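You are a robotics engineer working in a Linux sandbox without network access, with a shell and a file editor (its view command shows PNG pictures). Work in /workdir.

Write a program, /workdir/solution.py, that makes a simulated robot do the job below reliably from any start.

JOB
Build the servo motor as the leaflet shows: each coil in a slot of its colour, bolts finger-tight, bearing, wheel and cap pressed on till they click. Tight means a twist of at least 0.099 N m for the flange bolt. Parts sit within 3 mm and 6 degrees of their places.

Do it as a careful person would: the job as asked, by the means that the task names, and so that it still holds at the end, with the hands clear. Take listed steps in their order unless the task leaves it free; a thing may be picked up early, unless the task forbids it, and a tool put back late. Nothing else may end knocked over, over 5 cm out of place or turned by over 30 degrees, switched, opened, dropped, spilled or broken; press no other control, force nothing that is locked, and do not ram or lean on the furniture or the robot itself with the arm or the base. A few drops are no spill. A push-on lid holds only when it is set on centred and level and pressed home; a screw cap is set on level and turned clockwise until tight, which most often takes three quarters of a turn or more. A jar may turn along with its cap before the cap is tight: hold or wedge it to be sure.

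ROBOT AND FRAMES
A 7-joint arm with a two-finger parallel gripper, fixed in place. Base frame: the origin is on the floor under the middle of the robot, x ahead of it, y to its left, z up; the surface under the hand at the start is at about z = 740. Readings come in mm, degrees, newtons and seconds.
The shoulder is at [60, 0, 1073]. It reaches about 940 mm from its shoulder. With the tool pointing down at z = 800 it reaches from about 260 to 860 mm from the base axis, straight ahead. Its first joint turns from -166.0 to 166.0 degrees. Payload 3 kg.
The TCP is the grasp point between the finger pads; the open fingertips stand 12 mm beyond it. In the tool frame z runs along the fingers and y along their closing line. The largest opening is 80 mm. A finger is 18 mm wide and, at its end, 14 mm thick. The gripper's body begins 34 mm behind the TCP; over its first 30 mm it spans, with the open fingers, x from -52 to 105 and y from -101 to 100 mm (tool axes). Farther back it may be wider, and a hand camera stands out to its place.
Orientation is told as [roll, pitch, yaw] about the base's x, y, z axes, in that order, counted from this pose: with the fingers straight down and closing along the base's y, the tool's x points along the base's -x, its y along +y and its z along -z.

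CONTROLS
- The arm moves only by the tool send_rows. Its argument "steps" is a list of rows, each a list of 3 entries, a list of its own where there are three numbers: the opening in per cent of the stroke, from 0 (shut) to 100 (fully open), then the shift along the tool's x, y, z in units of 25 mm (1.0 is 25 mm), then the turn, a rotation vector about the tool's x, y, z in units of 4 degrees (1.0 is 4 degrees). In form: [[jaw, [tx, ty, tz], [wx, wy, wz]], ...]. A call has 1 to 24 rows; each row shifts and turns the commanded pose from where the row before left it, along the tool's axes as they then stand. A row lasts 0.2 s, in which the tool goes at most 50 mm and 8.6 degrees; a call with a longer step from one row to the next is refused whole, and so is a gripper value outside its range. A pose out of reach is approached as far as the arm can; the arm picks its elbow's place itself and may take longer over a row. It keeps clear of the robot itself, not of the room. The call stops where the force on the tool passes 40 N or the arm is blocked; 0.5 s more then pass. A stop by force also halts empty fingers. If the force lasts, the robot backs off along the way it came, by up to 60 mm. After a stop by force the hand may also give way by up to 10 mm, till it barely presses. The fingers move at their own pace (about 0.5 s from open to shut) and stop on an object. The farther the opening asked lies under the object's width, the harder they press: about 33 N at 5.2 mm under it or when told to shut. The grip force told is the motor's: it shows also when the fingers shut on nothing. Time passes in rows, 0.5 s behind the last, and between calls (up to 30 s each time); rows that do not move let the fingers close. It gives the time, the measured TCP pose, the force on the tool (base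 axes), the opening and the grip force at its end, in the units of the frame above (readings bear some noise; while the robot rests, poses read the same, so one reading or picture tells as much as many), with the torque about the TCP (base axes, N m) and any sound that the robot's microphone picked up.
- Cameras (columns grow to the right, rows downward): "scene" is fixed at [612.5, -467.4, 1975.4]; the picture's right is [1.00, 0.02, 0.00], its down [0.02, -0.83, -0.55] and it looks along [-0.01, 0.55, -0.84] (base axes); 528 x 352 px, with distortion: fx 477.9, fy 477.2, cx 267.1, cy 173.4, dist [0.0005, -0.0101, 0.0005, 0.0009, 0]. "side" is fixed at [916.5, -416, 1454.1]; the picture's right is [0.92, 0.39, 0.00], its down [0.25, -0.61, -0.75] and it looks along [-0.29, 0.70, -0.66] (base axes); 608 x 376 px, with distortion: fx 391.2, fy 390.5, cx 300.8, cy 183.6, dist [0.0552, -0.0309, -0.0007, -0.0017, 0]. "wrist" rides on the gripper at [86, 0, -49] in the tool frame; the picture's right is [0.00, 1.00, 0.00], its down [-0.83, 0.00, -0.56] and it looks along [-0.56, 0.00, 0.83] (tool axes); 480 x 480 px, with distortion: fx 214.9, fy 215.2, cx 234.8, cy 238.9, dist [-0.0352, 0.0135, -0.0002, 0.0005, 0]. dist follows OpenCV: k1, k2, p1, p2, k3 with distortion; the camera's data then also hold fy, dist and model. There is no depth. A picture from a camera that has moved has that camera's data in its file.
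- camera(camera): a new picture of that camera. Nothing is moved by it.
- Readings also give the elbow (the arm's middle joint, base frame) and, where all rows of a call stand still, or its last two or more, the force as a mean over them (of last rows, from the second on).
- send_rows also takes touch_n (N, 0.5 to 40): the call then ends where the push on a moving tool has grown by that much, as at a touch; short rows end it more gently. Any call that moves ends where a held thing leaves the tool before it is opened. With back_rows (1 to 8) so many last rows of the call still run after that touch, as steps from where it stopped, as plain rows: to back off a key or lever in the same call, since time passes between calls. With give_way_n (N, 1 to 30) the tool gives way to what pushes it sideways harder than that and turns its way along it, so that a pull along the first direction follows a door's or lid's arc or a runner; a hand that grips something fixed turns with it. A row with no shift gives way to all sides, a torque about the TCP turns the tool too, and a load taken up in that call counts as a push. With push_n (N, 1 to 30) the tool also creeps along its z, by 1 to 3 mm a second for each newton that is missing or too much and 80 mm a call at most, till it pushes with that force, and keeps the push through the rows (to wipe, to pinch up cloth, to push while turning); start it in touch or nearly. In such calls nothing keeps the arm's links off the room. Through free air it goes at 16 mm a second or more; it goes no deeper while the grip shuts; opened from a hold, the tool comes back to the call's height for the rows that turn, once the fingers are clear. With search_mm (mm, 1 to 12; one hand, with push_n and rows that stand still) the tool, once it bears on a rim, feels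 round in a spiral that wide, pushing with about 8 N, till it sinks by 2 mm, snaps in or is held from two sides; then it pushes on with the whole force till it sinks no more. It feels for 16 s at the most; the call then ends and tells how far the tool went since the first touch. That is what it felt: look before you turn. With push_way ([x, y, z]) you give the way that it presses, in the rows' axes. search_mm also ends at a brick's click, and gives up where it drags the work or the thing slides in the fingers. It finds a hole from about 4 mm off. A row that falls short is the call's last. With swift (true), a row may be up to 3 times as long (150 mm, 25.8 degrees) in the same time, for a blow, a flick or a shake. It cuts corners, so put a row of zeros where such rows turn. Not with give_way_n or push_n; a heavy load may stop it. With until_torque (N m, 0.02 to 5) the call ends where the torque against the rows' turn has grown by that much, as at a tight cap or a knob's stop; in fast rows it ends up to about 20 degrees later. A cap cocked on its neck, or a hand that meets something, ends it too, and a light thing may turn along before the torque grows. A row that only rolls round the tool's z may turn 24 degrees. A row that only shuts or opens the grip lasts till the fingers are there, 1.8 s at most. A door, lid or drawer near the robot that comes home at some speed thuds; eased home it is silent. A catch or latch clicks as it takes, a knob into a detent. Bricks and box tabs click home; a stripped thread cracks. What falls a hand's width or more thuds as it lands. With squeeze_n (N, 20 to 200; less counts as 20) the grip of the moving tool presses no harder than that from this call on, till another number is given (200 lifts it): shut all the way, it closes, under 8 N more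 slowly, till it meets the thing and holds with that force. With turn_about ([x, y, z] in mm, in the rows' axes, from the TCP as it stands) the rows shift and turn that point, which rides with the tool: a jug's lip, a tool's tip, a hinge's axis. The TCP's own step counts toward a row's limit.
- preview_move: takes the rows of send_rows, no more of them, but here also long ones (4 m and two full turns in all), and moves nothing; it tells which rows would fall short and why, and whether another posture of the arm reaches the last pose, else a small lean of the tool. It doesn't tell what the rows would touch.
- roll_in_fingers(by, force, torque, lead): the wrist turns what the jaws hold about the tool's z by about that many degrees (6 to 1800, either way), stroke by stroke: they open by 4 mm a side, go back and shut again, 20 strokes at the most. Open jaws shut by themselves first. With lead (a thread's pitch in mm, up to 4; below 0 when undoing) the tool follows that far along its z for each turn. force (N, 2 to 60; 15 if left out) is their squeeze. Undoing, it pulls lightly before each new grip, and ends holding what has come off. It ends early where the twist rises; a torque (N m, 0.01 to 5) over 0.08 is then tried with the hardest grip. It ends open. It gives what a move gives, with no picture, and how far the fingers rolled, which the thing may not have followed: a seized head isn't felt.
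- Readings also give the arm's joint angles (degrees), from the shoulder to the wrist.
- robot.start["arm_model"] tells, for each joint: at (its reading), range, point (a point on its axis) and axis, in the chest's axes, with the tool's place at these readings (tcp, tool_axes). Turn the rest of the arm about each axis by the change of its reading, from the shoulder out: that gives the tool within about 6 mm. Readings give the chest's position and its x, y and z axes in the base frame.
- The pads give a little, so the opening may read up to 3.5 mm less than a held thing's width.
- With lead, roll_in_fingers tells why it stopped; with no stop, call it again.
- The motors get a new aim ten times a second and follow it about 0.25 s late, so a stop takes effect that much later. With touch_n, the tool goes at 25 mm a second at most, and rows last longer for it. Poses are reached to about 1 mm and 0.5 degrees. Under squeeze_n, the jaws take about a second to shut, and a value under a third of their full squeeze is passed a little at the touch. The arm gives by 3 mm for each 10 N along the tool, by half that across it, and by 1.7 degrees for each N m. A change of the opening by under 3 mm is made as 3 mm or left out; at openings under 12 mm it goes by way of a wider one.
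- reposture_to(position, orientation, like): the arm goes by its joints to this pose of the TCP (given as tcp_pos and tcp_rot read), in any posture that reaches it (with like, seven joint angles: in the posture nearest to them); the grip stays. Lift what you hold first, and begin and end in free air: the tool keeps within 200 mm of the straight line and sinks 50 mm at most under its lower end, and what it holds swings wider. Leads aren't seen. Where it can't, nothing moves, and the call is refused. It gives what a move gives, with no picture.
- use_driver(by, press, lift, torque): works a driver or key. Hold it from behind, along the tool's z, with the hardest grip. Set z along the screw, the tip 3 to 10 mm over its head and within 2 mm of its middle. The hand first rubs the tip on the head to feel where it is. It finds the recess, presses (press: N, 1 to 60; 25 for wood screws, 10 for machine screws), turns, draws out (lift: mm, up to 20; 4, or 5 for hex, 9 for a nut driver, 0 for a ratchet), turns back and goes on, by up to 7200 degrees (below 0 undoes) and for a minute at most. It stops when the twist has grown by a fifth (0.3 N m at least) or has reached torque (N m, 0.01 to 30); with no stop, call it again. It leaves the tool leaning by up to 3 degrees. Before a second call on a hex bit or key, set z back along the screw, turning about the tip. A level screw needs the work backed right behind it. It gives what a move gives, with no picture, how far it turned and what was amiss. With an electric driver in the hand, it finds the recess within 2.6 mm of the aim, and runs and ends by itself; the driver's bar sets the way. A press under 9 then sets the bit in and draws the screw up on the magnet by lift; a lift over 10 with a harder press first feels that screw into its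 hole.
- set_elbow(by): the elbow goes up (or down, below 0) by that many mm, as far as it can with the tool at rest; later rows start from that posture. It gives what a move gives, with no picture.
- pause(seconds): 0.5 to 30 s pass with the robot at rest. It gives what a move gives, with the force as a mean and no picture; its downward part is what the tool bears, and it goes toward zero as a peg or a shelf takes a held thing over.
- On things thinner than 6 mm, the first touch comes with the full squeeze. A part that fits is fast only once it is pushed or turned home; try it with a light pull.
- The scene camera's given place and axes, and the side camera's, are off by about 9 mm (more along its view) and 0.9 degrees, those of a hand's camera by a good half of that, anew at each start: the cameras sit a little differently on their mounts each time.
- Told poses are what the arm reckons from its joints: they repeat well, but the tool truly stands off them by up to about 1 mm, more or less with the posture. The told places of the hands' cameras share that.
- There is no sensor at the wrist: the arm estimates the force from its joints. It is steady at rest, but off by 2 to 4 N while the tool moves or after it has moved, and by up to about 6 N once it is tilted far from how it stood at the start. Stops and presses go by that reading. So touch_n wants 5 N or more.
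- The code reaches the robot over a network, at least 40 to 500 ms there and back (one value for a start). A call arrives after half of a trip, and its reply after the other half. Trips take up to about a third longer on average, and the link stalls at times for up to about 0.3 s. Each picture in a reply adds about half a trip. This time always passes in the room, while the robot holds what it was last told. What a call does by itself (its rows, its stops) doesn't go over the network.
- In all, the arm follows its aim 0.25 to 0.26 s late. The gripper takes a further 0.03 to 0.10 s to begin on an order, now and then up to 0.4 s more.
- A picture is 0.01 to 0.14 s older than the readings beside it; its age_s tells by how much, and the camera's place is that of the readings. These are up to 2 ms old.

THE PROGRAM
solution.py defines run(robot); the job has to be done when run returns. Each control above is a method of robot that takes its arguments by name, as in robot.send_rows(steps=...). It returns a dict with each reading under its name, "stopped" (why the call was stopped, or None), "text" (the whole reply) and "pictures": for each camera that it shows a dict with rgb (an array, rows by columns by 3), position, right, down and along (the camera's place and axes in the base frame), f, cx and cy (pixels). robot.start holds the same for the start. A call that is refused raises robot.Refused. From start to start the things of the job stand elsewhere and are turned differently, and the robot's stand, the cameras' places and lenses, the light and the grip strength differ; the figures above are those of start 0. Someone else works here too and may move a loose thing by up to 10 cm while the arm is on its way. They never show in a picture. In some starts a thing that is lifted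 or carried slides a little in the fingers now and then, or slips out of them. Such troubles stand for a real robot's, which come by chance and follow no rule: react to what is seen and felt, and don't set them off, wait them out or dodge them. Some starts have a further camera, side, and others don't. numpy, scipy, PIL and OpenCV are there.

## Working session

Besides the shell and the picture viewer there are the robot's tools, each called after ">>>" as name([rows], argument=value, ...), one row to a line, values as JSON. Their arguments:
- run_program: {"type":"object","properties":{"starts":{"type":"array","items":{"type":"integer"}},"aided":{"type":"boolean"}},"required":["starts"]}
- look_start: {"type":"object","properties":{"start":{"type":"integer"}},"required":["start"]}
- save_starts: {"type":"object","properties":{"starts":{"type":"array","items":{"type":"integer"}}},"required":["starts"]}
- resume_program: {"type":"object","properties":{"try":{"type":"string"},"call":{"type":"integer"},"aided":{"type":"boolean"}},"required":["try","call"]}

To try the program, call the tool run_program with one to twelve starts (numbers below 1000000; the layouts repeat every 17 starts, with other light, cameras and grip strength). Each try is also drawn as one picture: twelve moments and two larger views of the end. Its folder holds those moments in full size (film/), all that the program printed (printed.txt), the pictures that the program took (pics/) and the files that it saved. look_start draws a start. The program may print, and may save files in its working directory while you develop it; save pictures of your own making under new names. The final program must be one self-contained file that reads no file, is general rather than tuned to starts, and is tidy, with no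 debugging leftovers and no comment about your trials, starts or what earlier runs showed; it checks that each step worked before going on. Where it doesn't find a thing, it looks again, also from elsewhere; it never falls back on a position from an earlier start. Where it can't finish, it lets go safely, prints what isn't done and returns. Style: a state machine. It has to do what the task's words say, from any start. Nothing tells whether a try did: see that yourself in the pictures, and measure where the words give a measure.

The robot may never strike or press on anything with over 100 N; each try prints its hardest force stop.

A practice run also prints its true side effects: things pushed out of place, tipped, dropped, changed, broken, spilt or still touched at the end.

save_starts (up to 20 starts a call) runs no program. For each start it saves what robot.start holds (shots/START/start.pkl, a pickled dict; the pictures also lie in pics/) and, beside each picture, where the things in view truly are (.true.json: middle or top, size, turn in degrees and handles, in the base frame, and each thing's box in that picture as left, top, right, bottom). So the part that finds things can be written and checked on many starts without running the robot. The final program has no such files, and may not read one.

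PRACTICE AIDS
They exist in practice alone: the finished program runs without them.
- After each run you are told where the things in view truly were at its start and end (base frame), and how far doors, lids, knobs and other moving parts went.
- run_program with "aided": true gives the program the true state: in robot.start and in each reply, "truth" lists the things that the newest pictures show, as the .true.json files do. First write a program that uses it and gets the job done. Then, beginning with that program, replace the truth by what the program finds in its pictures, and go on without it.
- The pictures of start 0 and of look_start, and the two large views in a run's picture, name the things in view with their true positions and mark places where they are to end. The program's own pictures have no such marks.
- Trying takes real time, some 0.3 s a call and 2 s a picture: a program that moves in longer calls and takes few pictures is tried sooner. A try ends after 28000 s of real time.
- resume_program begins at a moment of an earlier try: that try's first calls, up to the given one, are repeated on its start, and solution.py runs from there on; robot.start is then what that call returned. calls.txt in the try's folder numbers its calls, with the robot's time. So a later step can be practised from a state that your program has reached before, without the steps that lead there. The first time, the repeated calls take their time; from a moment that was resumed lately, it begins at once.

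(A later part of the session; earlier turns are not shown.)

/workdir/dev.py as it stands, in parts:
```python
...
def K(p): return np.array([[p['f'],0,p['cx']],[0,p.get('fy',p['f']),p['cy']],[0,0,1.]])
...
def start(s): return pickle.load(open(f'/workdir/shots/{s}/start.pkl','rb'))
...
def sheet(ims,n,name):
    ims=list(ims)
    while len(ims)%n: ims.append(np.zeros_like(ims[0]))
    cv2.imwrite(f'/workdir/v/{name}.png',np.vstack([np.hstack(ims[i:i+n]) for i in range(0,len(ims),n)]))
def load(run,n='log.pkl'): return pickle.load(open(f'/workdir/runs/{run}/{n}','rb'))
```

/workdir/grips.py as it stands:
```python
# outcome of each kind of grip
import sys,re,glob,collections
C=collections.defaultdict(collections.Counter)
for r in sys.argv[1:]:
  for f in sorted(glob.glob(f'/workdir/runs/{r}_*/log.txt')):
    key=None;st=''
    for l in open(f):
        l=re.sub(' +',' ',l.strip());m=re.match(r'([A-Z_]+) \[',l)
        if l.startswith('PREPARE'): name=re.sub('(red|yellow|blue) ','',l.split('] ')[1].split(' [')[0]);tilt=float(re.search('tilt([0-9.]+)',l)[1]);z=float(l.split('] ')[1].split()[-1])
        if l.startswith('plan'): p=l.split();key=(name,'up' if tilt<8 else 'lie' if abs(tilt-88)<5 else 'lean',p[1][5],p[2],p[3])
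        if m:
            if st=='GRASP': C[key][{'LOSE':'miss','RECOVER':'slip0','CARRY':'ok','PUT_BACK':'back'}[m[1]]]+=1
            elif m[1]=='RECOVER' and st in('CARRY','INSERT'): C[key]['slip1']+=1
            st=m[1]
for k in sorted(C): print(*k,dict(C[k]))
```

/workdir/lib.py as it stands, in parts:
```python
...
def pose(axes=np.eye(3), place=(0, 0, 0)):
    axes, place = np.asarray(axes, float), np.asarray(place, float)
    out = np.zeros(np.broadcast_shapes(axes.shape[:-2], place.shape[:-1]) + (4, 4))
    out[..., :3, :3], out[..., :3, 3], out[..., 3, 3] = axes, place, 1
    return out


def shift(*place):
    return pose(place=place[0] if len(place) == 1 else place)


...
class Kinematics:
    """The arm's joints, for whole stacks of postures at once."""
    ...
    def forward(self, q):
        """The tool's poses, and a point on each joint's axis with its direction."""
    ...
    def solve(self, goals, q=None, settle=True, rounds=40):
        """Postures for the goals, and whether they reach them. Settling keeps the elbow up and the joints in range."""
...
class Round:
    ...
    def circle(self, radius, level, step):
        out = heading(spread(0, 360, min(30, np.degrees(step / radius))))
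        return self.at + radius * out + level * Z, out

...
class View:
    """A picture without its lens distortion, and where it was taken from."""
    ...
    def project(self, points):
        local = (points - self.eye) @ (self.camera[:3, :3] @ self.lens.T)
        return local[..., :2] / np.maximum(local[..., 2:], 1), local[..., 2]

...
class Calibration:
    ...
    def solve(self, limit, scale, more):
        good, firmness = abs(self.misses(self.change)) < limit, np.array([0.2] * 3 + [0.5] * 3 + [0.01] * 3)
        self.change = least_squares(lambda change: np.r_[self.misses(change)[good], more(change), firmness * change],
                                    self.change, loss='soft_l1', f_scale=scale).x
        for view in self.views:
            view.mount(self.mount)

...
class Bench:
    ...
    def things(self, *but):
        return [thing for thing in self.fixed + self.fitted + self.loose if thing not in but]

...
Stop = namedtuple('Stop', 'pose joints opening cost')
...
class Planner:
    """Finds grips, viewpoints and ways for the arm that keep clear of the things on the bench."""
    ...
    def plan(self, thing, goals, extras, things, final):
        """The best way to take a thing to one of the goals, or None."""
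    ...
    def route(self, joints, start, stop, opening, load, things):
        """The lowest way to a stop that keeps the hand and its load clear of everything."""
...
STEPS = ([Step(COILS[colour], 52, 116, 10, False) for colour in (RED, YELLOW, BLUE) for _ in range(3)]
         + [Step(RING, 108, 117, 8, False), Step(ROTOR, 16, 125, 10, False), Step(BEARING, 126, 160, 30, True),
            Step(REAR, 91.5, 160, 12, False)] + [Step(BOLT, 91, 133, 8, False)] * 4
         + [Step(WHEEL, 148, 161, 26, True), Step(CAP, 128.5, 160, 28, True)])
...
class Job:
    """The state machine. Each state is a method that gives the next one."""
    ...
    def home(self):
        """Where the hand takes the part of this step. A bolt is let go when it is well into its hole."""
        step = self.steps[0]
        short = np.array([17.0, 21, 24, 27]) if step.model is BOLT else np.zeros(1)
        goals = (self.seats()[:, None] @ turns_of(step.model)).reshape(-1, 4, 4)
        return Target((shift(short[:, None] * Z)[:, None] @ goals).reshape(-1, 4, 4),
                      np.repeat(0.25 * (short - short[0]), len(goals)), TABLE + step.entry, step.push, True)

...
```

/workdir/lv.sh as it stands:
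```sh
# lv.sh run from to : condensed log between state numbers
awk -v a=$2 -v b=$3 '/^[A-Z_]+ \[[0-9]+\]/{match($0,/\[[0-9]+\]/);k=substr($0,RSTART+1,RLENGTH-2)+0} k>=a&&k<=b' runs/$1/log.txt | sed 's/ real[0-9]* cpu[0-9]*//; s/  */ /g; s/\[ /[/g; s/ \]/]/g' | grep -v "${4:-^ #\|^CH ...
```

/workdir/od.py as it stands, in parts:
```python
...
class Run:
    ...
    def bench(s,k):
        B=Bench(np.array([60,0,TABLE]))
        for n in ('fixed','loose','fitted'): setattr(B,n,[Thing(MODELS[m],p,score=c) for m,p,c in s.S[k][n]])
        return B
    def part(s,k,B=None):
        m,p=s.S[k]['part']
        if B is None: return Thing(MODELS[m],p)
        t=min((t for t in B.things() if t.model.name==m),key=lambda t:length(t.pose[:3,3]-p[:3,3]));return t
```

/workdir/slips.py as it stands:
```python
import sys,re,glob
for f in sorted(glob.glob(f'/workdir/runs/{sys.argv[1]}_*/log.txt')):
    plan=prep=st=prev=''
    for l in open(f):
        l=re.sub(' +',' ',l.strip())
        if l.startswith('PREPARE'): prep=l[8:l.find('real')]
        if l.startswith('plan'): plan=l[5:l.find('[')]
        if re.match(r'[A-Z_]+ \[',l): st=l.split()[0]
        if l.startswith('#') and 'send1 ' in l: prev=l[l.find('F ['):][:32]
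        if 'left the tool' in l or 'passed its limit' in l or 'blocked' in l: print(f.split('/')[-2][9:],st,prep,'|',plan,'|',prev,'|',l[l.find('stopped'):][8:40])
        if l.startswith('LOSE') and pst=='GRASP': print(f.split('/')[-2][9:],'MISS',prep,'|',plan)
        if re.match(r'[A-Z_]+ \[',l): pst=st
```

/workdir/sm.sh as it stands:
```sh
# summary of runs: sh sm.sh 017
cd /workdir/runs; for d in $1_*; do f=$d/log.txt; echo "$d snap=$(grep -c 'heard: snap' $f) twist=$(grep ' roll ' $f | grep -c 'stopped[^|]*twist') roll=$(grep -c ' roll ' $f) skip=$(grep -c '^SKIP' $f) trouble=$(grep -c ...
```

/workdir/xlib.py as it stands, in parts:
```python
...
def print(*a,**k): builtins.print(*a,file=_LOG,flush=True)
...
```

```bash
cd /workdir; sh lv.sh 017_start91 225 232 "^CHOOSE" 330 | head -30; echo; sh lv.sh 017_start88 121 130 "^CHOOSE\|repo" 200 | head -30
```

```text
INSPECT [225] bolt [333.6 269.9 746.2] yaw-47.2 tilt85.4 s0.35
 #550 t1164 send6 [344.2 264.7 825.] F [-1.3 2. 0.] w 79.9 
 pic 155 true [333.0, 270.0, 746.0] yaw-119.0 tilt85
 #552 t1167 send10 [329.9 256.3 825.6] F [-1.4 -0.1 -2.3] w 79.9 
 pic 156 true [333.0, 270.0, 746.0] yaw-119.0 tilt85
 confirm bolt [-0.1 -0.3 0.] tilt85 0.31
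PREPARE [226] bolt [333.4 269.6 746.2] yaw-50.0 tilt85.4 s0.31
 plan home=True w8 grip1.8 pick7.5/22 open24 place6.0/63 [383.2 460. 848.]
APPROACH [227] bolt [333.4 269.6 746.2] yaw-50.0 tilt85.4 s0.31
 #554 t1178 send24 [272.5 243.5 841.] F [-1.9 0.6 1.3] w 49.7 
 #555 t1181 send13 [309.8 296.7 826.4] F [-1.2 -0.9 2.2] w 49.7 
 #556 t1183 repo [309.9 296.8 826.5] F [0. 0.6 2.6] w 49.7 
 REFUSED reposture_to it found no way there; nothing moved
 REFUSED reposture_to it found no way there; nothing moved
 REFUSED reposture_to it found no way there; nothing moved
 REFUSED reposture_to it found no way there; nothing moved
 #561 t1187 repo [227. 362.7 845.1] F [-1.8 -1.2 3.2] w 49.7 stopped: the force on the tool passed its limit at 40 N (the readings are from after the stop); the commanded pose is now the measured one
 #562 t1192 send15 [310.8 297.2 825.6] F [-1.1 -2.1 2.4] w 49.7 
 pic 157 true [333.0, 270.0, 746.0] yaw-119.0 tilt85
 confirm bolt [-0.4 0.1 -0.1] tilt85 0.26
GRASP [228] bolt [333.1 269.7 746.1] yaw-49.7 tilt85.5 s0.26
 #564 t1194 send1 [310.5 297.2 825.4] F [-1. -2.1 2.4] w 23.8 
 #565 t1199 send12 {'touch_n': 8.0} [328.7 275.4 756.9] F [-2.2 0.5 2.6] w 23.8 
 #566 t1200 send1 [328.7 275.4 756.8] F [-2.2 0.5 2.5] w 6.5 
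 #567 t1201 send5 [329.1 274.9 816.3] F [-1.8 1.3 -1.7] w 6.5 
 pic 158 true [334.0, 270.0, 806.0] yaw-121.0 tilt85
 inhand [0.2 -0. 0.7] [-0.1 0.6 -0.2] s0.69 [333.8 269.4 804.9] tilt84.8
CARRY [229] bolt [333.8 269.4 804.9] yaw-50.4 tilt84.8 s0.26
 #569 t1205 send24 [373.7 249.9 986.8] F [-1.7 0.6 1.1] w 6.5 out of reach, approached as far as the arm can: row 5 (row 5: the arm would meet the robot's body; short by 30.0 mm and 1.0 degrees)
 REFUSED reposture_to it found no way there; nothing moved

INSPECT [121] busbar ring [576.3 228.1 746.9] yaw46.8 tilt0.1 s0.49
 #282 t568 send9 [575.3 233.4 835.2] F [-0.5 2.1 1.3] w 80.0 
 pic 77 true [576.0, 228.0, 747.0] yaw-19.0 tilt0
 confirm busbar ring [-0.2 0.6 -0.2] tilt0 0.56
PREPARE [122] busbar ring [576.2 228.7 746.7] yaw46.8 tilt0.0 s0.56
 plan home=True w13.5 grip1.8 pick1.0/20 open30 place4.9/20 [388.6 459.5 848.]
APPROACH [123] busbar ring [576.2 228.7 746.7] yaw46.8 tilt0.0 s0.56
 #284 t571 send4 [601.5 263.2 829.8] F [-0.8 1.3 0.2] w 49.9 
 pic 78 true [576.0, 228.0, 747.0] yaw-19.0 tilt0
 confirm busbar ring [-0.1 -0.6 0.1] tilt0 0.52
GRASP [124] busbar ring [576.1 228.2 746.9] yaw47.4 tilt0.1 s0.52
 #286 t573 send1 [601.8 263.6 829.6] F [-0.6 1.3 0.8] w 29.9 
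 #287 t577 send12 {'touch_n': 8.0} [608. 238.6 758.9] F [-0.6 1.3 0.7] w 29.9 
 #288 t578 send1 [608. 238.5 758.9] F [-0.6 1.2 0.8] w 0.0 
 #289 t579 send1 [608. 238.5 758.9] F [-0.5 1.2 0.8] w 29.9 
 #290 t581 send7 [601.2 262. 830.2] F [-0.2 1.1 -1.6] w 29.9 
LOSE [125] busbar ring [576.1 228.2 746.9] yaw47.4 tilt0.1 s0.52
SEARCH [126]
 #291 t583 send5 [575.6 190.9 923.3] F [-0.2 1. -0.4] w 79.8 
 pic 79 
 #293 t587 send15 [669.2 228.1 900.1] F [0.4 -0.3 0.2] w 79.8 
 pic 80 
 #295 t590 send10 [643.8 110.5 864.7] F [-0.4 -0.2 1.1] w 79.8 
 pic 81 
 #297 t593 send10 [507.9 110.8 864.7] F [-0.9 -0.4 1.] w 79.8 
 pic 82 
 confirm rotor [-0.1 0. 0.9] tilt0 0.53
 confirm bearing [0.1 -0.4 0.1] tilt0 0.49
 rear housing[800. 243. 766.]t0s0.51 cap[493. 326. 758.]t0s0.49 rotor[667. 413. 811.]t0s0.53 bearing[371. 190. 745.]t0s0.49 wheel[476. 197. 745.]t0s0.51 bolt[367. 631. 746.]t85s0.50 bolt[552. 504. 745
INSPECT [128] busbar ring [595.6 285.4 747.1] yaw15.3 tilt0.1 s0.51
```

```bash
cd /workdir; sed -i "s/m=re.match(r'(\[A-Z_\]+) \\\\\[',l)/m=None if l.startswith('TROUBLE') else re.match(r'([A-Z_]+) \\\\[',l)/" grips.py; python3 grips.py 014 016 017; sh lv.sh 017_start91 229 232 "^CHOOSE" 330 | head -30; ls runs/017_start91; sed -n 553,575p runs/017_start91/calls.txt | cut -c1-300
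```

```text
bearing up T w32 grip0.0 {'ok': 13, 'miss': 1}
bearing up T w32 grip0.4 {'ok': 1}
bolt lean F w15 grip18.0 {'ok': 1, 'miss': 1}
bolt lie F w15 grip14.0 {'ok': 2}
bolt lie F w15 grip16.0 {'ok': 1}
bolt lie F w15 grip18.0 {'back': 1, 'slip1': 2, 'miss': 3, 'ok': 1}
bolt lie F w57 grip10.8 {'ok': 4, 'miss': 1}
bolt lie F w57 grip9.0 {'ok': 2}
bolt lie F w57 grip9.4 {'ok': 3, 'slip1': 1}
bolt lie F w8 grip7.0 {'ok': 10, 'miss': 1, 'slip1': 1, 'slip0': 1}
bolt lie T w8 grip0.0 {'ok': 9}
bolt lie T w8 grip0.4 {'ok': 7}
bolt lie T w8 grip1.8 {'ok': 35, 'slip1': 2}
bolt lie T w8 grip3.8 {'ok': 2}
bolt lie T w8 grip4.0 {'ok': 1}
bolt lie T w8 grip4.3 {'ok': 1}
bolt lie T w8 grip4.4 {'ok': 1}
bolt lie T w8 grip5.8 {'ok': 1}
busbar ring up T w13.5 grip0.0 {'ok': 4}
busbar ring up T w13.5 grip1.8 {'ok': 11, 'slip1': 1, 'miss': 1, 'slip0': 1}
cap up T w52 grip0.0 {'ok': 13}
cap up T w52 grip0.4 {'ok': 1}
coil lean F w21 grip0.4 {'miss': 1}
coil lean F w21 grip4.4 {'miss': 1}
coil lean F w30 grip18.0 {'ok': 1}
coil lean F w30 grip20.0 {'ok': 2, 'slip0': 1}
coil lie F w21 grip10.0 {'slip0': 3, 'ok': 4}
coil lie F w21 grip12.0 {'ok': 14}
coil lie F w21 grip14.0 {'ok': 1}
coil lie F w21 grip8.0 {'ok': 2}
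coil lie F w30 grip20.0 {'slip0': 7}
coil lie F w61 grip22.0 {'miss': 4, 'ok': 19, 'slip0': 1}
coil up F w21 grip0.4 {'ok': 2}
coil up F w30 grip16.0 {'ok': 1}
coil up F w30 grip16.4 {'ok': 3}
coil up T w21 grip0.0 {'ok': 109, 'slip0': 3, 'slip1': 1}
coil up T w21 grip0.4 {'ok': 12, 'slip0': 1}
coil up T w21 grip1.8 {'ok': 7, 'slip1': 1}
rear housing up F w44 grip11.1 {'ok': 2}
rear housing up T w44 grip0.0 {'ok': 6}
rear housing up T w44 grip0.4 {'ok': 6}
rear housing up T w44 grip4.0 {'ok': 2}
rotor lie F w50 grip12.0 {'ok': 1}
rotor lie F w50 grip8.0 {'ok': 2}
rotor up T w12 grip0.0 {'miss': 3, 'ok': 10, 'slip0': 1}
rotor up T w12 grip0.4 {'ok': 2}
rotor up T w12 grip4.0 {'ok': 2}
wheel up T w28 grip0.0 {'ok': 11}
wheel up T w28 grip0.4 {'ok': 3}
CARRY [229] bolt [333.8 269.4 804.9] yaw-50.4 tilt84.8 s0.26
 #569 t1205 send24 [373.7 249.9 986.8] F [-1.7 0.6 1.1] w 6.5 out of reach, approached as far as the arm can: row 5 (row 5: the arm would meet the robot's body; short by 30.0 mm and 1.0 degrees)
 REFUSED reposture_to it found no way there; nothing moved
 #571 t1210 send20 [390.3 452.9 932.7] F [0.3 2.3 -2.3] w 6.5 
 #572 t1211 repo [390.1 452.5 932.2] F [-0.6 -0.4 -3.8] w 6.5 
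 #573 t1212 repo [390.1 452.4 932.5] F [-0.7 0.8 -1.4] w 6.5 
 pic 159 true [383.0, 460.0, 924.0] yaw-60.0 tilt0
 inhand [0. 0. 0.3] [0.1 0.9 0.2] s0.90 [382.4 460.1 924.2] tilt0.9
 goal [383.2 460. 848.] sight [-0.3 0.1 0.]
INSERT [230] bolt [382.4 460.1 924.2] yaw-45.1 tilt0.9 s0.26
 #575 t1215 send3 [390.4 452.9 915.7] F [0.2 1.5 0.] w 6.5 
 #576 t1216 send2 [390.5 452.8 910.3] F [-0.4 1.4 -0.7] w 6.5 
 #577 t1218 send8 {'touch_n': 7.0} [390.6 453.1 883.8] F [-0.3 1.6 1.9] w 6.5 
RELEASE [231] bolt [383. 460.8 875.3] yaw-45.1 tilt0.3 s0.26
 #578 t1220 send1 [390.8 453. 883.8] F [-1.1 0.7 3.7] w 14.4 
 #579 t1221 send1 [391.1 453. 883.7] F [-0.9 1.5 3.2] w 24.5 
 #580 t1222 send4 [406.9 437.2 895.3] F [-2.3 0.9 -1.8] w 24.5 
 #581 t1223 send3 [438.3 406.5 918.8] F [-0.7 2.2 -1.3] w 55.4 
CHECK [232] bolt [383. 460.8 875.3] yaw-45.1 tilt0.3 s0.26
 pic 160 true [384.0, 460.0, 859.0] yaw-60.0 tilt0
 #583 t1227 send15 [392. 464.6 943.5] F [-0.1 0.2 -0.6] w 79.6 
 pic 161 true [384.0, 460.0, 859.0] yaw-60.0 tilt0
 checked (array([383.7, 459.6, 858.6]), 1.0) tilt0.0 yaw-45.1 s0.72
calls.txt
film
film.png
log.pkl
log.txt
pics
printed.txt
solution.py
553 1177.9 s send_rows
554 1181.4 s send_rows
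555 1182.6 s reposture_to
556 1186.8 s reposture_to
557 1191.6 s send_rows
558 1191.7 s camera
559 1194.3 s send_rows
560 1198.6 s send_rows
561 1199.6 s send_rows
562 1201.2 s send_rows
563 1201.2 s camera
564 1204.8 s send_rows
565 1209.6 s send_rows
566 1211.1 s reposture_to
567 1212.5 s reposture_to
568 1212.5 s camera
569 1215.0 s send_rows
570 1215.9 s send_rows
571 1218.3 s send_rows
572 1219.6 s send_rows
573 1220.6 s send_rows
574 1221.9 s send_rows
575 1223.1 s send_rows
```

```bash
cd /workdir; grep -c "REFUSED" runs/01[47]_*/log.txt; grep -h "out of reach" runs/01[47]_*/log.txt | sed 's/.*(row [0-9]*: //; s/; short.*//' | sort | uniq -c; grep -c " repo " runs/017_*/log.txt
```

```text
runs/014_start68/log.txt:0
runs/014_start69/log.txt:0
runs/014_start70/log.txt:2
runs/014_start72/log.txt:0
runs/014_start73/log.txt:0
runs/014_start74/log.txt:0
runs/014_start76/log.txt:1
runs/014_start84/log.txt:0
runs/017_start101/log.txt:0
runs/017_start85/log.txt:0
runs/017_start86/log.txt:0
runs/017_start87/log.txt:0
runs/017_start88/log.txt:0
runs/017_start91/log.txt:6
runs/017_start94/log.txt:0
runs/017_start95/log.txt:1
     18 the arm would meet the robot's body
runs/017_start101/log.txt:29
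runs/017_start85/log.txt:58
runs/017_start86/log.txt:20
runs/017_start87/log.txt:20
runs/017_start88/log.txt:19
runs/017_start91/log.txt:47
runs/017_start94/log.txt:18
runs/017_start95/log.txt:34
```

```bash
cd /workdir; cat > q.py <<'EOF'
from od import *
R=Run('017_start91');P=Planner(Kinematics(R.start));K=P.kinematics
B=R.bench(227);t=R.part(227,B);O=B.things(t)
J=Job.__new__(Job);J.bench=B;J.steps=STEPS[-R.S[227]['steps']:];J.slots=R.S[227]['slots']
T=J.home();p=P.plan(t,*T[:2],O,True);print(p.pick,p.place)
for i in (155,156,157): print(R.P[i]['tool'],K.solve(R.P[i]['tool'][None]))
so=p.pick.pose@shift(0,0,-75);q=K.solve(so[None],p.pick.joints,False)[0][0];print(q)
q0=K.solve(R.P[156]['tool'][None])[0][0]
po,ps=P.route(q0,R.P[156]['tool'],Stop(so,q,0,0),50,np.zeros((0,3)),B.things())
print(np.c_[po,ps[:,:3,3],ps[:,:3,2]].round(1))
EOF
timeout 300 python3 q.py
```

```text
Stop(pose=array([[ -0.6 ,   0.76,   0.25, 328.59],
       [  0.71,   0.65,  -0.29, 275.3 ],
       [ -0.38,   0.  ,  -0.92, 756.64],
       [  0.  ,   0.  ,   0.  ,   1.  ]]), joints=array([108.09,  33.63, -45.36, 152.34,  13.6 ,  13.2 , 102.07]), opening=np.float64(24.0), cost=np.float64(7.527909336913463)) Stop(pose=array([[ -0.39,   0.5 ,  -0.77, 391.69],
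       [  0.23,   0.87,   0.45, 455.11],
       [  0.89,   0.  ,  -0.45, 884.81],
       [  0.  ,   0.  ,   0.  ,   1.  ]]), joints=array([ 37.35,  33.97,   0.03, 107.07,  56.14,  82.08,  35.86]), opening=14, cost=np.float64(5.9958068033713925))
[[  0.85  -0.5   -0.18 344.2 ]
 [ -0.49  -0.87   0.11 264.7 ]
 [ -0.21  -0.    -0.98 825.  ]
 [  0.     0.     0.     1.  ]] (array([[  42.29,    6.99,    0.01,  154.06,   28.19,   25.44, -134.  ]]), array([ True]))
[[ -0.01  -1.    -0.01 329.9 ]
 [ -0.98   0.     0.21 256.3 ]
 [ -0.21   0.01  -0.98 825.6 ]
 [  0.     0.     0.     1.  ]] (array([[ 50.63,   4.93,  -0.47, 160.48,  55.48,   9.68, -94.04]]), array([ True]))
[[ -0.6    0.76   0.24 310.8 ]
 [  0.7    0.65  -0.3  297.2 ]
 [ -0.38  -0.    -0.92 825.6 ]
 [  0.     0.     0.     1.  ]] (array([[ 84.51,   9.28, -29.46, 151.93, -34.75,  30.98, 118.  ]]), array([False]))
[131.88  25.16 -68.3  154.05   6.4   25.58 107.44]
[[  50.6    4.9   -0.5  160.5   55.5    9.7  -94.   329.9  256.3  825.6   -0.     0.2   -1. ]
 [  49.6   -0.3   -0.8  159.6   49.7   15.5  -89.   334.1  281.1  860.4   -0.     0.3   -1. ]
 [  48.5   -6.6   -1.1  158.5   42.7   22.5  -82.9  336.2  298.6  899.5   -0.1    0.3   -0.9]
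 [  47.3  -12.9   -1.5  157.4   35.7   29.6  -76.9  336.3  307.1  941.6   -0.1    0.3   -0.9]
 [  46.1  -19.2   -1.8  156.4   28.7   36.6  -70.8  335.   305.3  984.4   -0.1    0.3   -0.9]
 [  44.9  -25.6   -2.2  155.3   21.7   43.6  -64.8  333.1  293.2 1025.6   -0.1    0.3   -1. ]
 [  43.7  -31.9   -2.6  154.2   14.7   50.6  -58.8  331.   272.5 1063.1   -0.     0.2   -1. ]
 [  43.8  -36.2   -3.7  153.4    9.3   56.   -52.8  327.3  260.1 1076.    -0.     0.2   -1. ]
 [  49.9  -32.7   -8.9  153.4    9.6   55.4  -45.2  321.5  267.9 1057.3   -0.1    0.2   -1. ]
 [  52.9  -30.9  -11.5  153.4    9.7   55.2  -41.5  315.   274.5 1037.7   -0.2    0.2   -1. ]
 [  59.   -27.4  -16.7  153.4   10.    54.6  -33.9  307.8  279.9 1017.7   -0.2    0.2   -1. ]
 [  62.   -25.6  -19.4  153.4   10.1   54.3  -30.1  300.4  283.9  997.6   -0.3    0.1   -1. ]
 [  68.1  -22.1  -24.6  153.4   10.4   53.7  -22.6  292.8  286.3  977.6   -0.3    0.1   -0.9]
 [  74.1  -18.6  -29.8  153.4   10.6   53.2  -15.   285.4  287.1  958.    -0.3    0.1   -0.9]
 [  77.2  -16.8  -32.4  153.4   10.7   52.9  -11.3  278.5  286.4  939.2   -0.4    0.    -0.9]
 [  83.2  -13.3  -37.6  153.4   11.    52.3   -3.7  272.4  284.1  921.4   -0.4    0.    -0.9]
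 [  86.3  -11.5  -40.2  153.4   11.1   52.1    0.   267.2  280.7  904.7   -0.4   -0.    -0.9]
 [  92.3   -8.   -45.4  153.4   11.4   51.5    7.6  263.4  276.1  889.7   -0.4   -0.1   -0.9]
 [  98.4   -4.5  -50.6  153.4   11.7   50.9   15.1  260.9  270.7  876.2   -0.4   -0.1   -0.9]
 [ 101.4   -2.7  -53.2  153.4   11.8   50.6   18.9  260.1  264.8  864.8   -0.4   -0.2   -0.9]
 [ 107.5    0.8  -58.5  153.4   12.1   50.1   26.5  260.7  258.7  855.3   -0.4   -0.2   -0.9]
 [ 110.5    2.6  -61.1  153.4   12.2   49.8   30.2  263.1  252.9  848.1   -0.3   -0.2   -0.9]
 [ 116.5    6.1  -66.3  153.4   12.5   49.2   37.8  266.9  247.5  843.1   -0.3   -0.3   -0.9]
 [ 119.6    7.9  -68.9  153.4   12.6   48.9   41.6  272.2  243.   840.7   -0.3   -0.3   -0.9]
 [ 125.6   11.4  -74.1  153.4   12.9   48.4   49.1  278.6  239.6  840.6   -0.2   -0.3   -0.9]
 [ 128.7   13.1  -76.7  153.4   13.    48.1   52.9  286.   237.6  843.3   -0.2   -0.3   -0.9]
 [ 134.7   16.7  -81.9  153.4   13.2   47.5   60.4  293.9  237.2  848.3   -0.1   -0.4   -0.9]
 [ 137.8   18.4  -84.5  153.4   13.4   47.3   64.2  302.   238.5  856.1   -0.1   -0.4   -0.9]
 [ 143.8   21.9  -89.7  153.4   13.6   46.7   71.8  310.1  241.6  866.3   -0.    -0.4   -0.9]
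 [ 146.8   23.7  -92.3  153.4   13.8   46.4   75.5  317.5  246.5  879.1    0.    -0.4   -0.9]
 [ 152.9   27.2  -97.6  153.4   14.    45.8   83.1  324.1  253.   894.     0.1   -0.4   -0.9]
 [ 155.9   29.  -100.2  153.4   14.2   45.6   86.8  329.2  261.1  911.3    0.1   -0.3   -0.9]
 [ 159.    30.8 -102.8  153.4   14.3   45.3   90.6  332.9  270.4  930.5    0.2   -0.3   -0.9]
 [ 155.4   31.2  -97.   153.5   12.5   40.2   98.5  335.2  274.9  903.4    0.2   -0.3   -0.9]
 [ 143.7   28.2  -82.7  153.8    9.5   32.9  103.   327.9  282.1  861.8    0.3   -0.3   -0.9]
 [ 132.7   25.4  -69.3  154.     6.6   26.1  107.1  310.1  297.2  826.     0.2   -0.3   -0.9]]
```

```bash
cd /workdir; sh lv.sh 017_start101 194 235 "^CHOOSE\|^ #\|^ pic\|^ confirm\|^INSPECT\|^APPROACH\|^ goal\|t0s0\|^RELEASE\|^INSERT" 150; echo; sh lv.sh 017_start86 166 200 "^CHOOSE\|^ #\|^ pic\|^ confirm\|^INSPECT\|^APPROACH\|^ goal\|t0s0\|^RELEASE\|^INSERT" 150;  echo; sh lv.sh 017_start91 62 112 "^CHOOSE\|^ #\|^ pic\|^ confirm\|^INSPECT\|^APPROACH\|^ goal\|t0s0\|^RELEASE\|^INSERT" 150
```

```text
PREPARE [196] bolt [507.1 429.2 746.3] yaw-154.2 tilt85.4 s0.45
 plan home=False w15 grip18.0 pick10.5/20 open21 place1.6/20 [684.7 118.2 744.]
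GRASP [198] bolt [507. 429.2 746.4] yaw-158.6 tilt82.5 s0.41
LOSE [199] bolt [507. 429.2 746.4] yaw-158.6 tilt82.5 s0.41
SEARCH [200]
PREPARE [203] bolt [501.9 431. 746.3] yaw-147.8 tilt85.4 s0.43
 plan home=False w15 grip18.0 pick14.1/20 open30 place1.6/20 [684.7 118.2 744.]
PREPARE [205] bolt [502.8 429.1 749.1] yaw-166.5 tilt78.3 s0.43
 plan home=False w15 grip18.0 pick4.2/13 open31 place1.6/20 [684.7 118.2 744.]
GRASP [207] bolt [502.7 429.2 748.9] yaw-175.3 tilt77.7 s0.41
LOSE [208] bolt [502.7 429.2 748.9] yaw-175.3 tilt77.7 s0.41
SEARCH [209]
PREPARE [212] bolt [502.9 429.7 746.3] yaw-147.3 tilt85.4 s0.42
 plan home=False w57 grip10.8 pick13.8/20 open80 place2.6/20 [604.7 86.2 744.]
GRASP [214] bolt [502.9 429.7 746.2] yaw-149.5 tilt85.4 s0.49
LOSE [215] bolt [502.9 429.7 746.2] yaw-149.5 tilt85.4 s0.49
SEARCH [216]
PREPARE [219] bolt [502. 430.1 746.3] yaw-149.1 tilt85.4 s0.45
 plan home=False w57 grip9.4 pick22.2/10 open80 place1.5/10 [604.7 86.2 744.]
RAKE [220] bolt [502. 430.1 746.3] yaw-149.1 tilt85.4 s0.45
LOSE [221] bolt [502. 430.1 746.3] yaw-149.1 tilt85.4 s0.45
SEARCH [222]
PREPARE [225] bolt [483.2 403.9 746.3] yaw-162.0 tilt85.4 s0.43
 plan home=True w8 grip4.4 pick21.1/30 open19 place5.2/55 [387.8 394.7 852.]
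RAKE [226] bolt [483.2 403.9 746.3] yaw-162.0 tilt85.4 s0.43
LOSE [227] bolt [483.2 403.9 746.3] yaw-162.0 tilt85.4 s0.43
SEARCH [228]
PREPARE [231] bolt [462.8 356.3 746.3] yaw164.8 tilt85.4 s0.35
 plan home=True w8 grip0.4 pick2.6/30 open24 place5.6/55 [387.8 394.7 852.]
GRASP [233] bolt [463.2 356. 746.2] yaw162.7 tilt85.4 s0.38
 inhand [0.3 0. 0.] [0.2 -0.8 -0.3] s0.53 [462.5 356.3 806.1] tilt84.6
CARRY [234] bolt [462.5 356.3 806.1] yaw162.8 tilt84.6 s0.38
 inhand [-0.3 0. 0.6] [-0.3 -0.6 0.4] s0.51 [387.5 394.8 923.7] tilt0.7

PREPARE [168] bolt [699.4 450.7 746.2] yaw140.9 tilt85.4 s0.44
 plan home=False w15 grip18.0 pick24.7/5 open55 place0.6/5 [83.9 660.4 744.]
GRASP [170] bolt [699.4 450.5 746.2] yaw141.5 tilt85.4 s0.45
LOSE [171] bolt [699.4 450.5 746.2] yaw141.5 tilt85.4 s0.45
SEARCH [172]
PREPARE [175] bolt [745. 460.7 746.1] yaw105.5 tilt85.4 s0.37
 plan home=True w8 grip4.3 pick21.4/45 open23 place4.3/40 [464.3 389.2 852.]
GRASP [177] bolt [745. 460.7 746.2] yaw106.9 tilt85.4 s0.42
 inhand [-0.4 0.1 0.5] [-0. 0.5 0.] s0.76 [747.1 460.6 805.8] tilt85.7
CARRY [178] bolt [747.1 460.6 805.8] yaw94.5 tilt85.7 s0.42
 inhand [-0.5 -0. 0.4] [-0.5 0.2 0.4] s0.68 [532.1 454.5 923.4] tilt0.6
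CHECK [181] bolt [530.5 454.7 877.3] yaw-150.0 tilt0.1 s0.42
 checked (array([530.4, 454.3, 858.8]), 0.1) tilt0.0 yaw-150.0 s0.67
ACCEPT [182] bolt [530.7 454.2 859.5] yaw-150.0 tilt0.0 s0.67
PREPARE [185] bolt [614.5 537.1 746.3] yaw-152.1 tilt85.4 s0.34
 plan home=False w15 grip18.0 pick7.2/5 open31 place0.8/5 [83.9 660.4 744.]
GRASP [187] bolt [614.6 535.9 746.1] yaw-149.1 tilt85.4 s0.38
 inhand [-1. 0.2 1.] [-0. 0.6 0.2] s0.60 [614.9 536.4 805.2] tilt85.9
CARRY [188] bolt [614.9 536.4 805.2] yaw-153.6 tilt85.9 s0.38
 inhand [0.3 0.1 -0.1] [0. 0.3 0.4] s0.56 [148.3 583.7 779.5] tilt86.0
 TROUBLE [' ~~~~~~~~~~~~~~~^^', ' File "solution.py", line 1573, in watch_load']
RECOVER [190] bolt [147.8 584.3 737.9] yaw60.6 tilt85.2 s0.38
LOSE [191] bolt [296.4 565.3 746.4] yaw60.6 tilt85.2 s0.38
SEARCH [192]
PREPARE [195] bolt [135.8 599.5 746.3] yaw15.6 tilt85.4 s0.34
 plan home=True w8 grip0.0 pick2.4/38 open24 place5.7/47 [464.3 389.2 855.]
GRASP [197] bolt [135.6 600.4 746.2] yaw18.3 tilt85.4 s0.33
 inhand [0.3 -0. 0.6] [-0.3 1. 0.3] s0.78 [136.1 600.8 805.5] tilt86.4
CARRY [198] bolt [136.1 600.8 805.5] yaw15.6 tilt86.4 s0.33
 inhand [0. 0. -0.] [-0.1 0.6 0.1] s0.72 [464.1 389.4 923.5] tilt0.4

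PREPARE [64] yellow coil [190.5 417. 765.] yaw-155.2 tilt55.5 s0.57
 plan home=False w30 grip20.0 pick2.4/10 open46 place2.9/46 [628.2 88.1 740.]
GRASP [66] yellow coil [190.4 417. 764.9] yaw-154.4 tilt55.6 s0.58
 TROUBLE [' ~~~~~~~~~~~~~~~^^', ' File "solution.py", line 1573, in watch_load']
RECOVER [67] yellow coil [189.3 416.7 812.2] yaw-154.6 tilt55.7 s0.58
LOSE [68] yellow coil [166.8 405.1 789.9] yaw-154.6 tilt55.7 s0.58
SEARCH [69]
PREPARE [72] yellow coil [177.5 412. 768.5] yaw-154.0 tilt39.8 s0.57
 plan home=False w21 grip0.4 pick20.3/24 open52 place0.6/10 [628.2 88.1 740.]
GRASP [74] yellow coil [177.6 412. 769.1] yaw-154.7 tilt39.4 s0.57
LOSE [75] yellow coil [177.6 412. 769.1] yaw-154.7 tilt39.4 s0.57
SEARCH [76]
PREPARE [79] yellow coil [178.5 412.9 768.2] yaw-156.2 tilt42.6 s0.57
 plan home=False w21 grip4.4 pick19.9/27 open52 place0.6/10 [628.2 88.1 740.]
GRASP [81] yellow coil [178.8 412.8 769.] yaw-156.4 tilt42.0 s0.56
LOSE [82] yellow coil [178.8 412.8 769.] yaw-156.4 tilt42.0 s0.56
SEARCH [83]
PREPARE [86] yellow coil [180.8 413. 767.2] yaw-155.2 tilt46.2 s0.60
 plan home=False w30 grip18.0 pick6.6/1 open40 place2.9/46 [628.2 88.1 740.]
GRASP [88] yellow coil [181. 413.1 767.9] yaw-154.8 tilt45.6 s0.60
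 inhand [-1.1 -0.2 0.2] [-0.9 0.3 1.1] s0.74 [182. 413.2 827.5] tilt45.2
CARRY [89] yellow coil [182. 413.2 827.5] yaw-156.9 tilt45.2 s0.60
 inhand [-0.4 -0.1 0.2] [-0.2 0. 0.2] s0.76 [628.7 88.3 805.1] tilt0.1
PREPARE [94] yellow coil [627.9 88.2 770.5] yaw89.5 tilt0.1 s0.57
 plan home=True w21 grip0.0 pick0.5/0 open37 place2.4/0 [291.5 486.5 792.]
GRASP [96] yellow coil [627.6 88.2 770.5] yaw89.6 tilt0.1 s0.61
 inhand [-0.7 0.2 0.4] [-0.2 0.5 -0.8] s0.71 [627.8 88.5 829.9] tilt0.6
CARRY [97] yellow coil [627.8 88.5 829.9] yaw90.4 tilt0.6 s0.61
 inhand [0.3 0.1 -0.] [0.1 0.3 -0.4] s0.67 [289.9 486.2 908.8] tilt0.4
CHECK [100] yellow coil [291.2 486.5 823.2] yaw135.1 tilt0.0 s0.61
 checked (array([291.7, 485.4, 822.]), 0.8) tilt0.0 yaw135.1 s0.45
ACCEPT [101] yellow coil [291.5 486.5 822.5] yaw135.1 tilt0.0 s0.45
PREPARE [104] yellow coil [184.5 736.2 751.4] yaw145.6 tilt90.0 s0.61
 plan home=False w21 grip10.0 pick6.3/27 open40 place2.7/31 [610.1 14.3 751.4]
GRASP [106] yellow coil [185.1 736.3 751.2] yaw145.1 tilt90.0 s0.55
 inhand [-0.4 -0.1 0.4] [0.8 -0.1 0.1] s0.54 [186.1 735.9 808.7] tilt90.0
CARRY [107] yellow coil [186.1 735.9 808.7] yaw145.5 tilt90.0 s0.55
 inhand [-0.6 -0.2 0.6] [0.6 -0.8 0.8] s0.59 [660.4 24.3 783.9] tilt91.0
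PREPARE [112] yellow coil [660.7 24.7 751.1] yaw-78.1 tilt90.0 s0.60
 plan home=False w21 grip10.0 pick7.4/31 open40 place4.7/61 [596.2 -7.9 740.]
```

```bash
cd /workdir
cat > q.py <<'EOF'
from od import *
import glob
S=pickle.load(open('shots/0/start.pkl','rb'));K=Kinematics(S);q=np.array([S['joint angles']]);T,pts,ax=K.forward(q);print(pts[0].round(),ax[0].round(2),T[0])
print(glob.glob('runs/017_start94/film/*'))
ims=[]
for s in (0,4,9,16):
  S=pickle.load(open(f'shots/{s}/start.pkl','rb'));K=Kinematics(S);q=np.array([S['joint angles']]);T,pts,ax=K.forward(q)
  for c in ('scene','side'):
    if c not in S['pictures']: continue
    v=View(S['pictures'][c]);im=cv2.resize(np.ascontiguousarray(v.rgb[:,:,::-1]).astype(np.uint8),None,fx=1.3,fy=1.3)
    for k,col in ((0,(0,255,0)),(78,(0,0,255)),(-78,(255,0,0))):
        p=pts[0,4]+k*ax[0,5];u,d=v.project(p);cv2.circle(im,tuple((u*1.3).astype(int)),int(1.3*54*v.lens[0,0]/d),col,1)
    ims.append(cv2.resize(im,(690,440)))
sheet(ims[:4],2,'a')
EOF
timeout 300 python3 q.py
```

```text
[[  60.    0. 1073.]
 [  60.    0. 1073.]
 [  53.  -12. 1389.]
 [  96.   58. 1392.]
 [ 291.  372. 1258.]
 [ 291.  372. 1258.]
 [ 338.  447. 1151.]] [[ 0.    0.    1.  ]
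 [-0.85  0.53 -0.  ]
 [-0.02 -0.04  1.  ]
 [-0.85  0.53  0.  ]
 [ 0.45  0.72 -0.53]
 [-0.85  0.53 -0.  ]
 [ 0.   -0.   -1.  ]] [[  -1.     -0.      0.    337.84]
 [  -0.      1.     -0.    446.46]
 [  -0.     -0.     -1.   1050.91]
 [   0.      0.      0.      1.  ]]
['runs/017_start94/film/03_171s.png', 'runs/017_start94/film/10_1308s.png', 'runs/017_start94/film/04_243s.png', 'runs/017_start94/film/09_1144s.png', 'runs/017_start94/film/00_0s.png', 'runs/017_start94/film/07_591s.png', 'runs/017_start94/film/02_121s.png', 'runs/017_start94/film/01_66s.png', 'runs/017_start94/film/11_1546s.png', 'runs/017_start94/film/05_340s.png', 'runs/017_start94/film/08_813s.png', 'runs/017_start94/film/06_428s.png']
```

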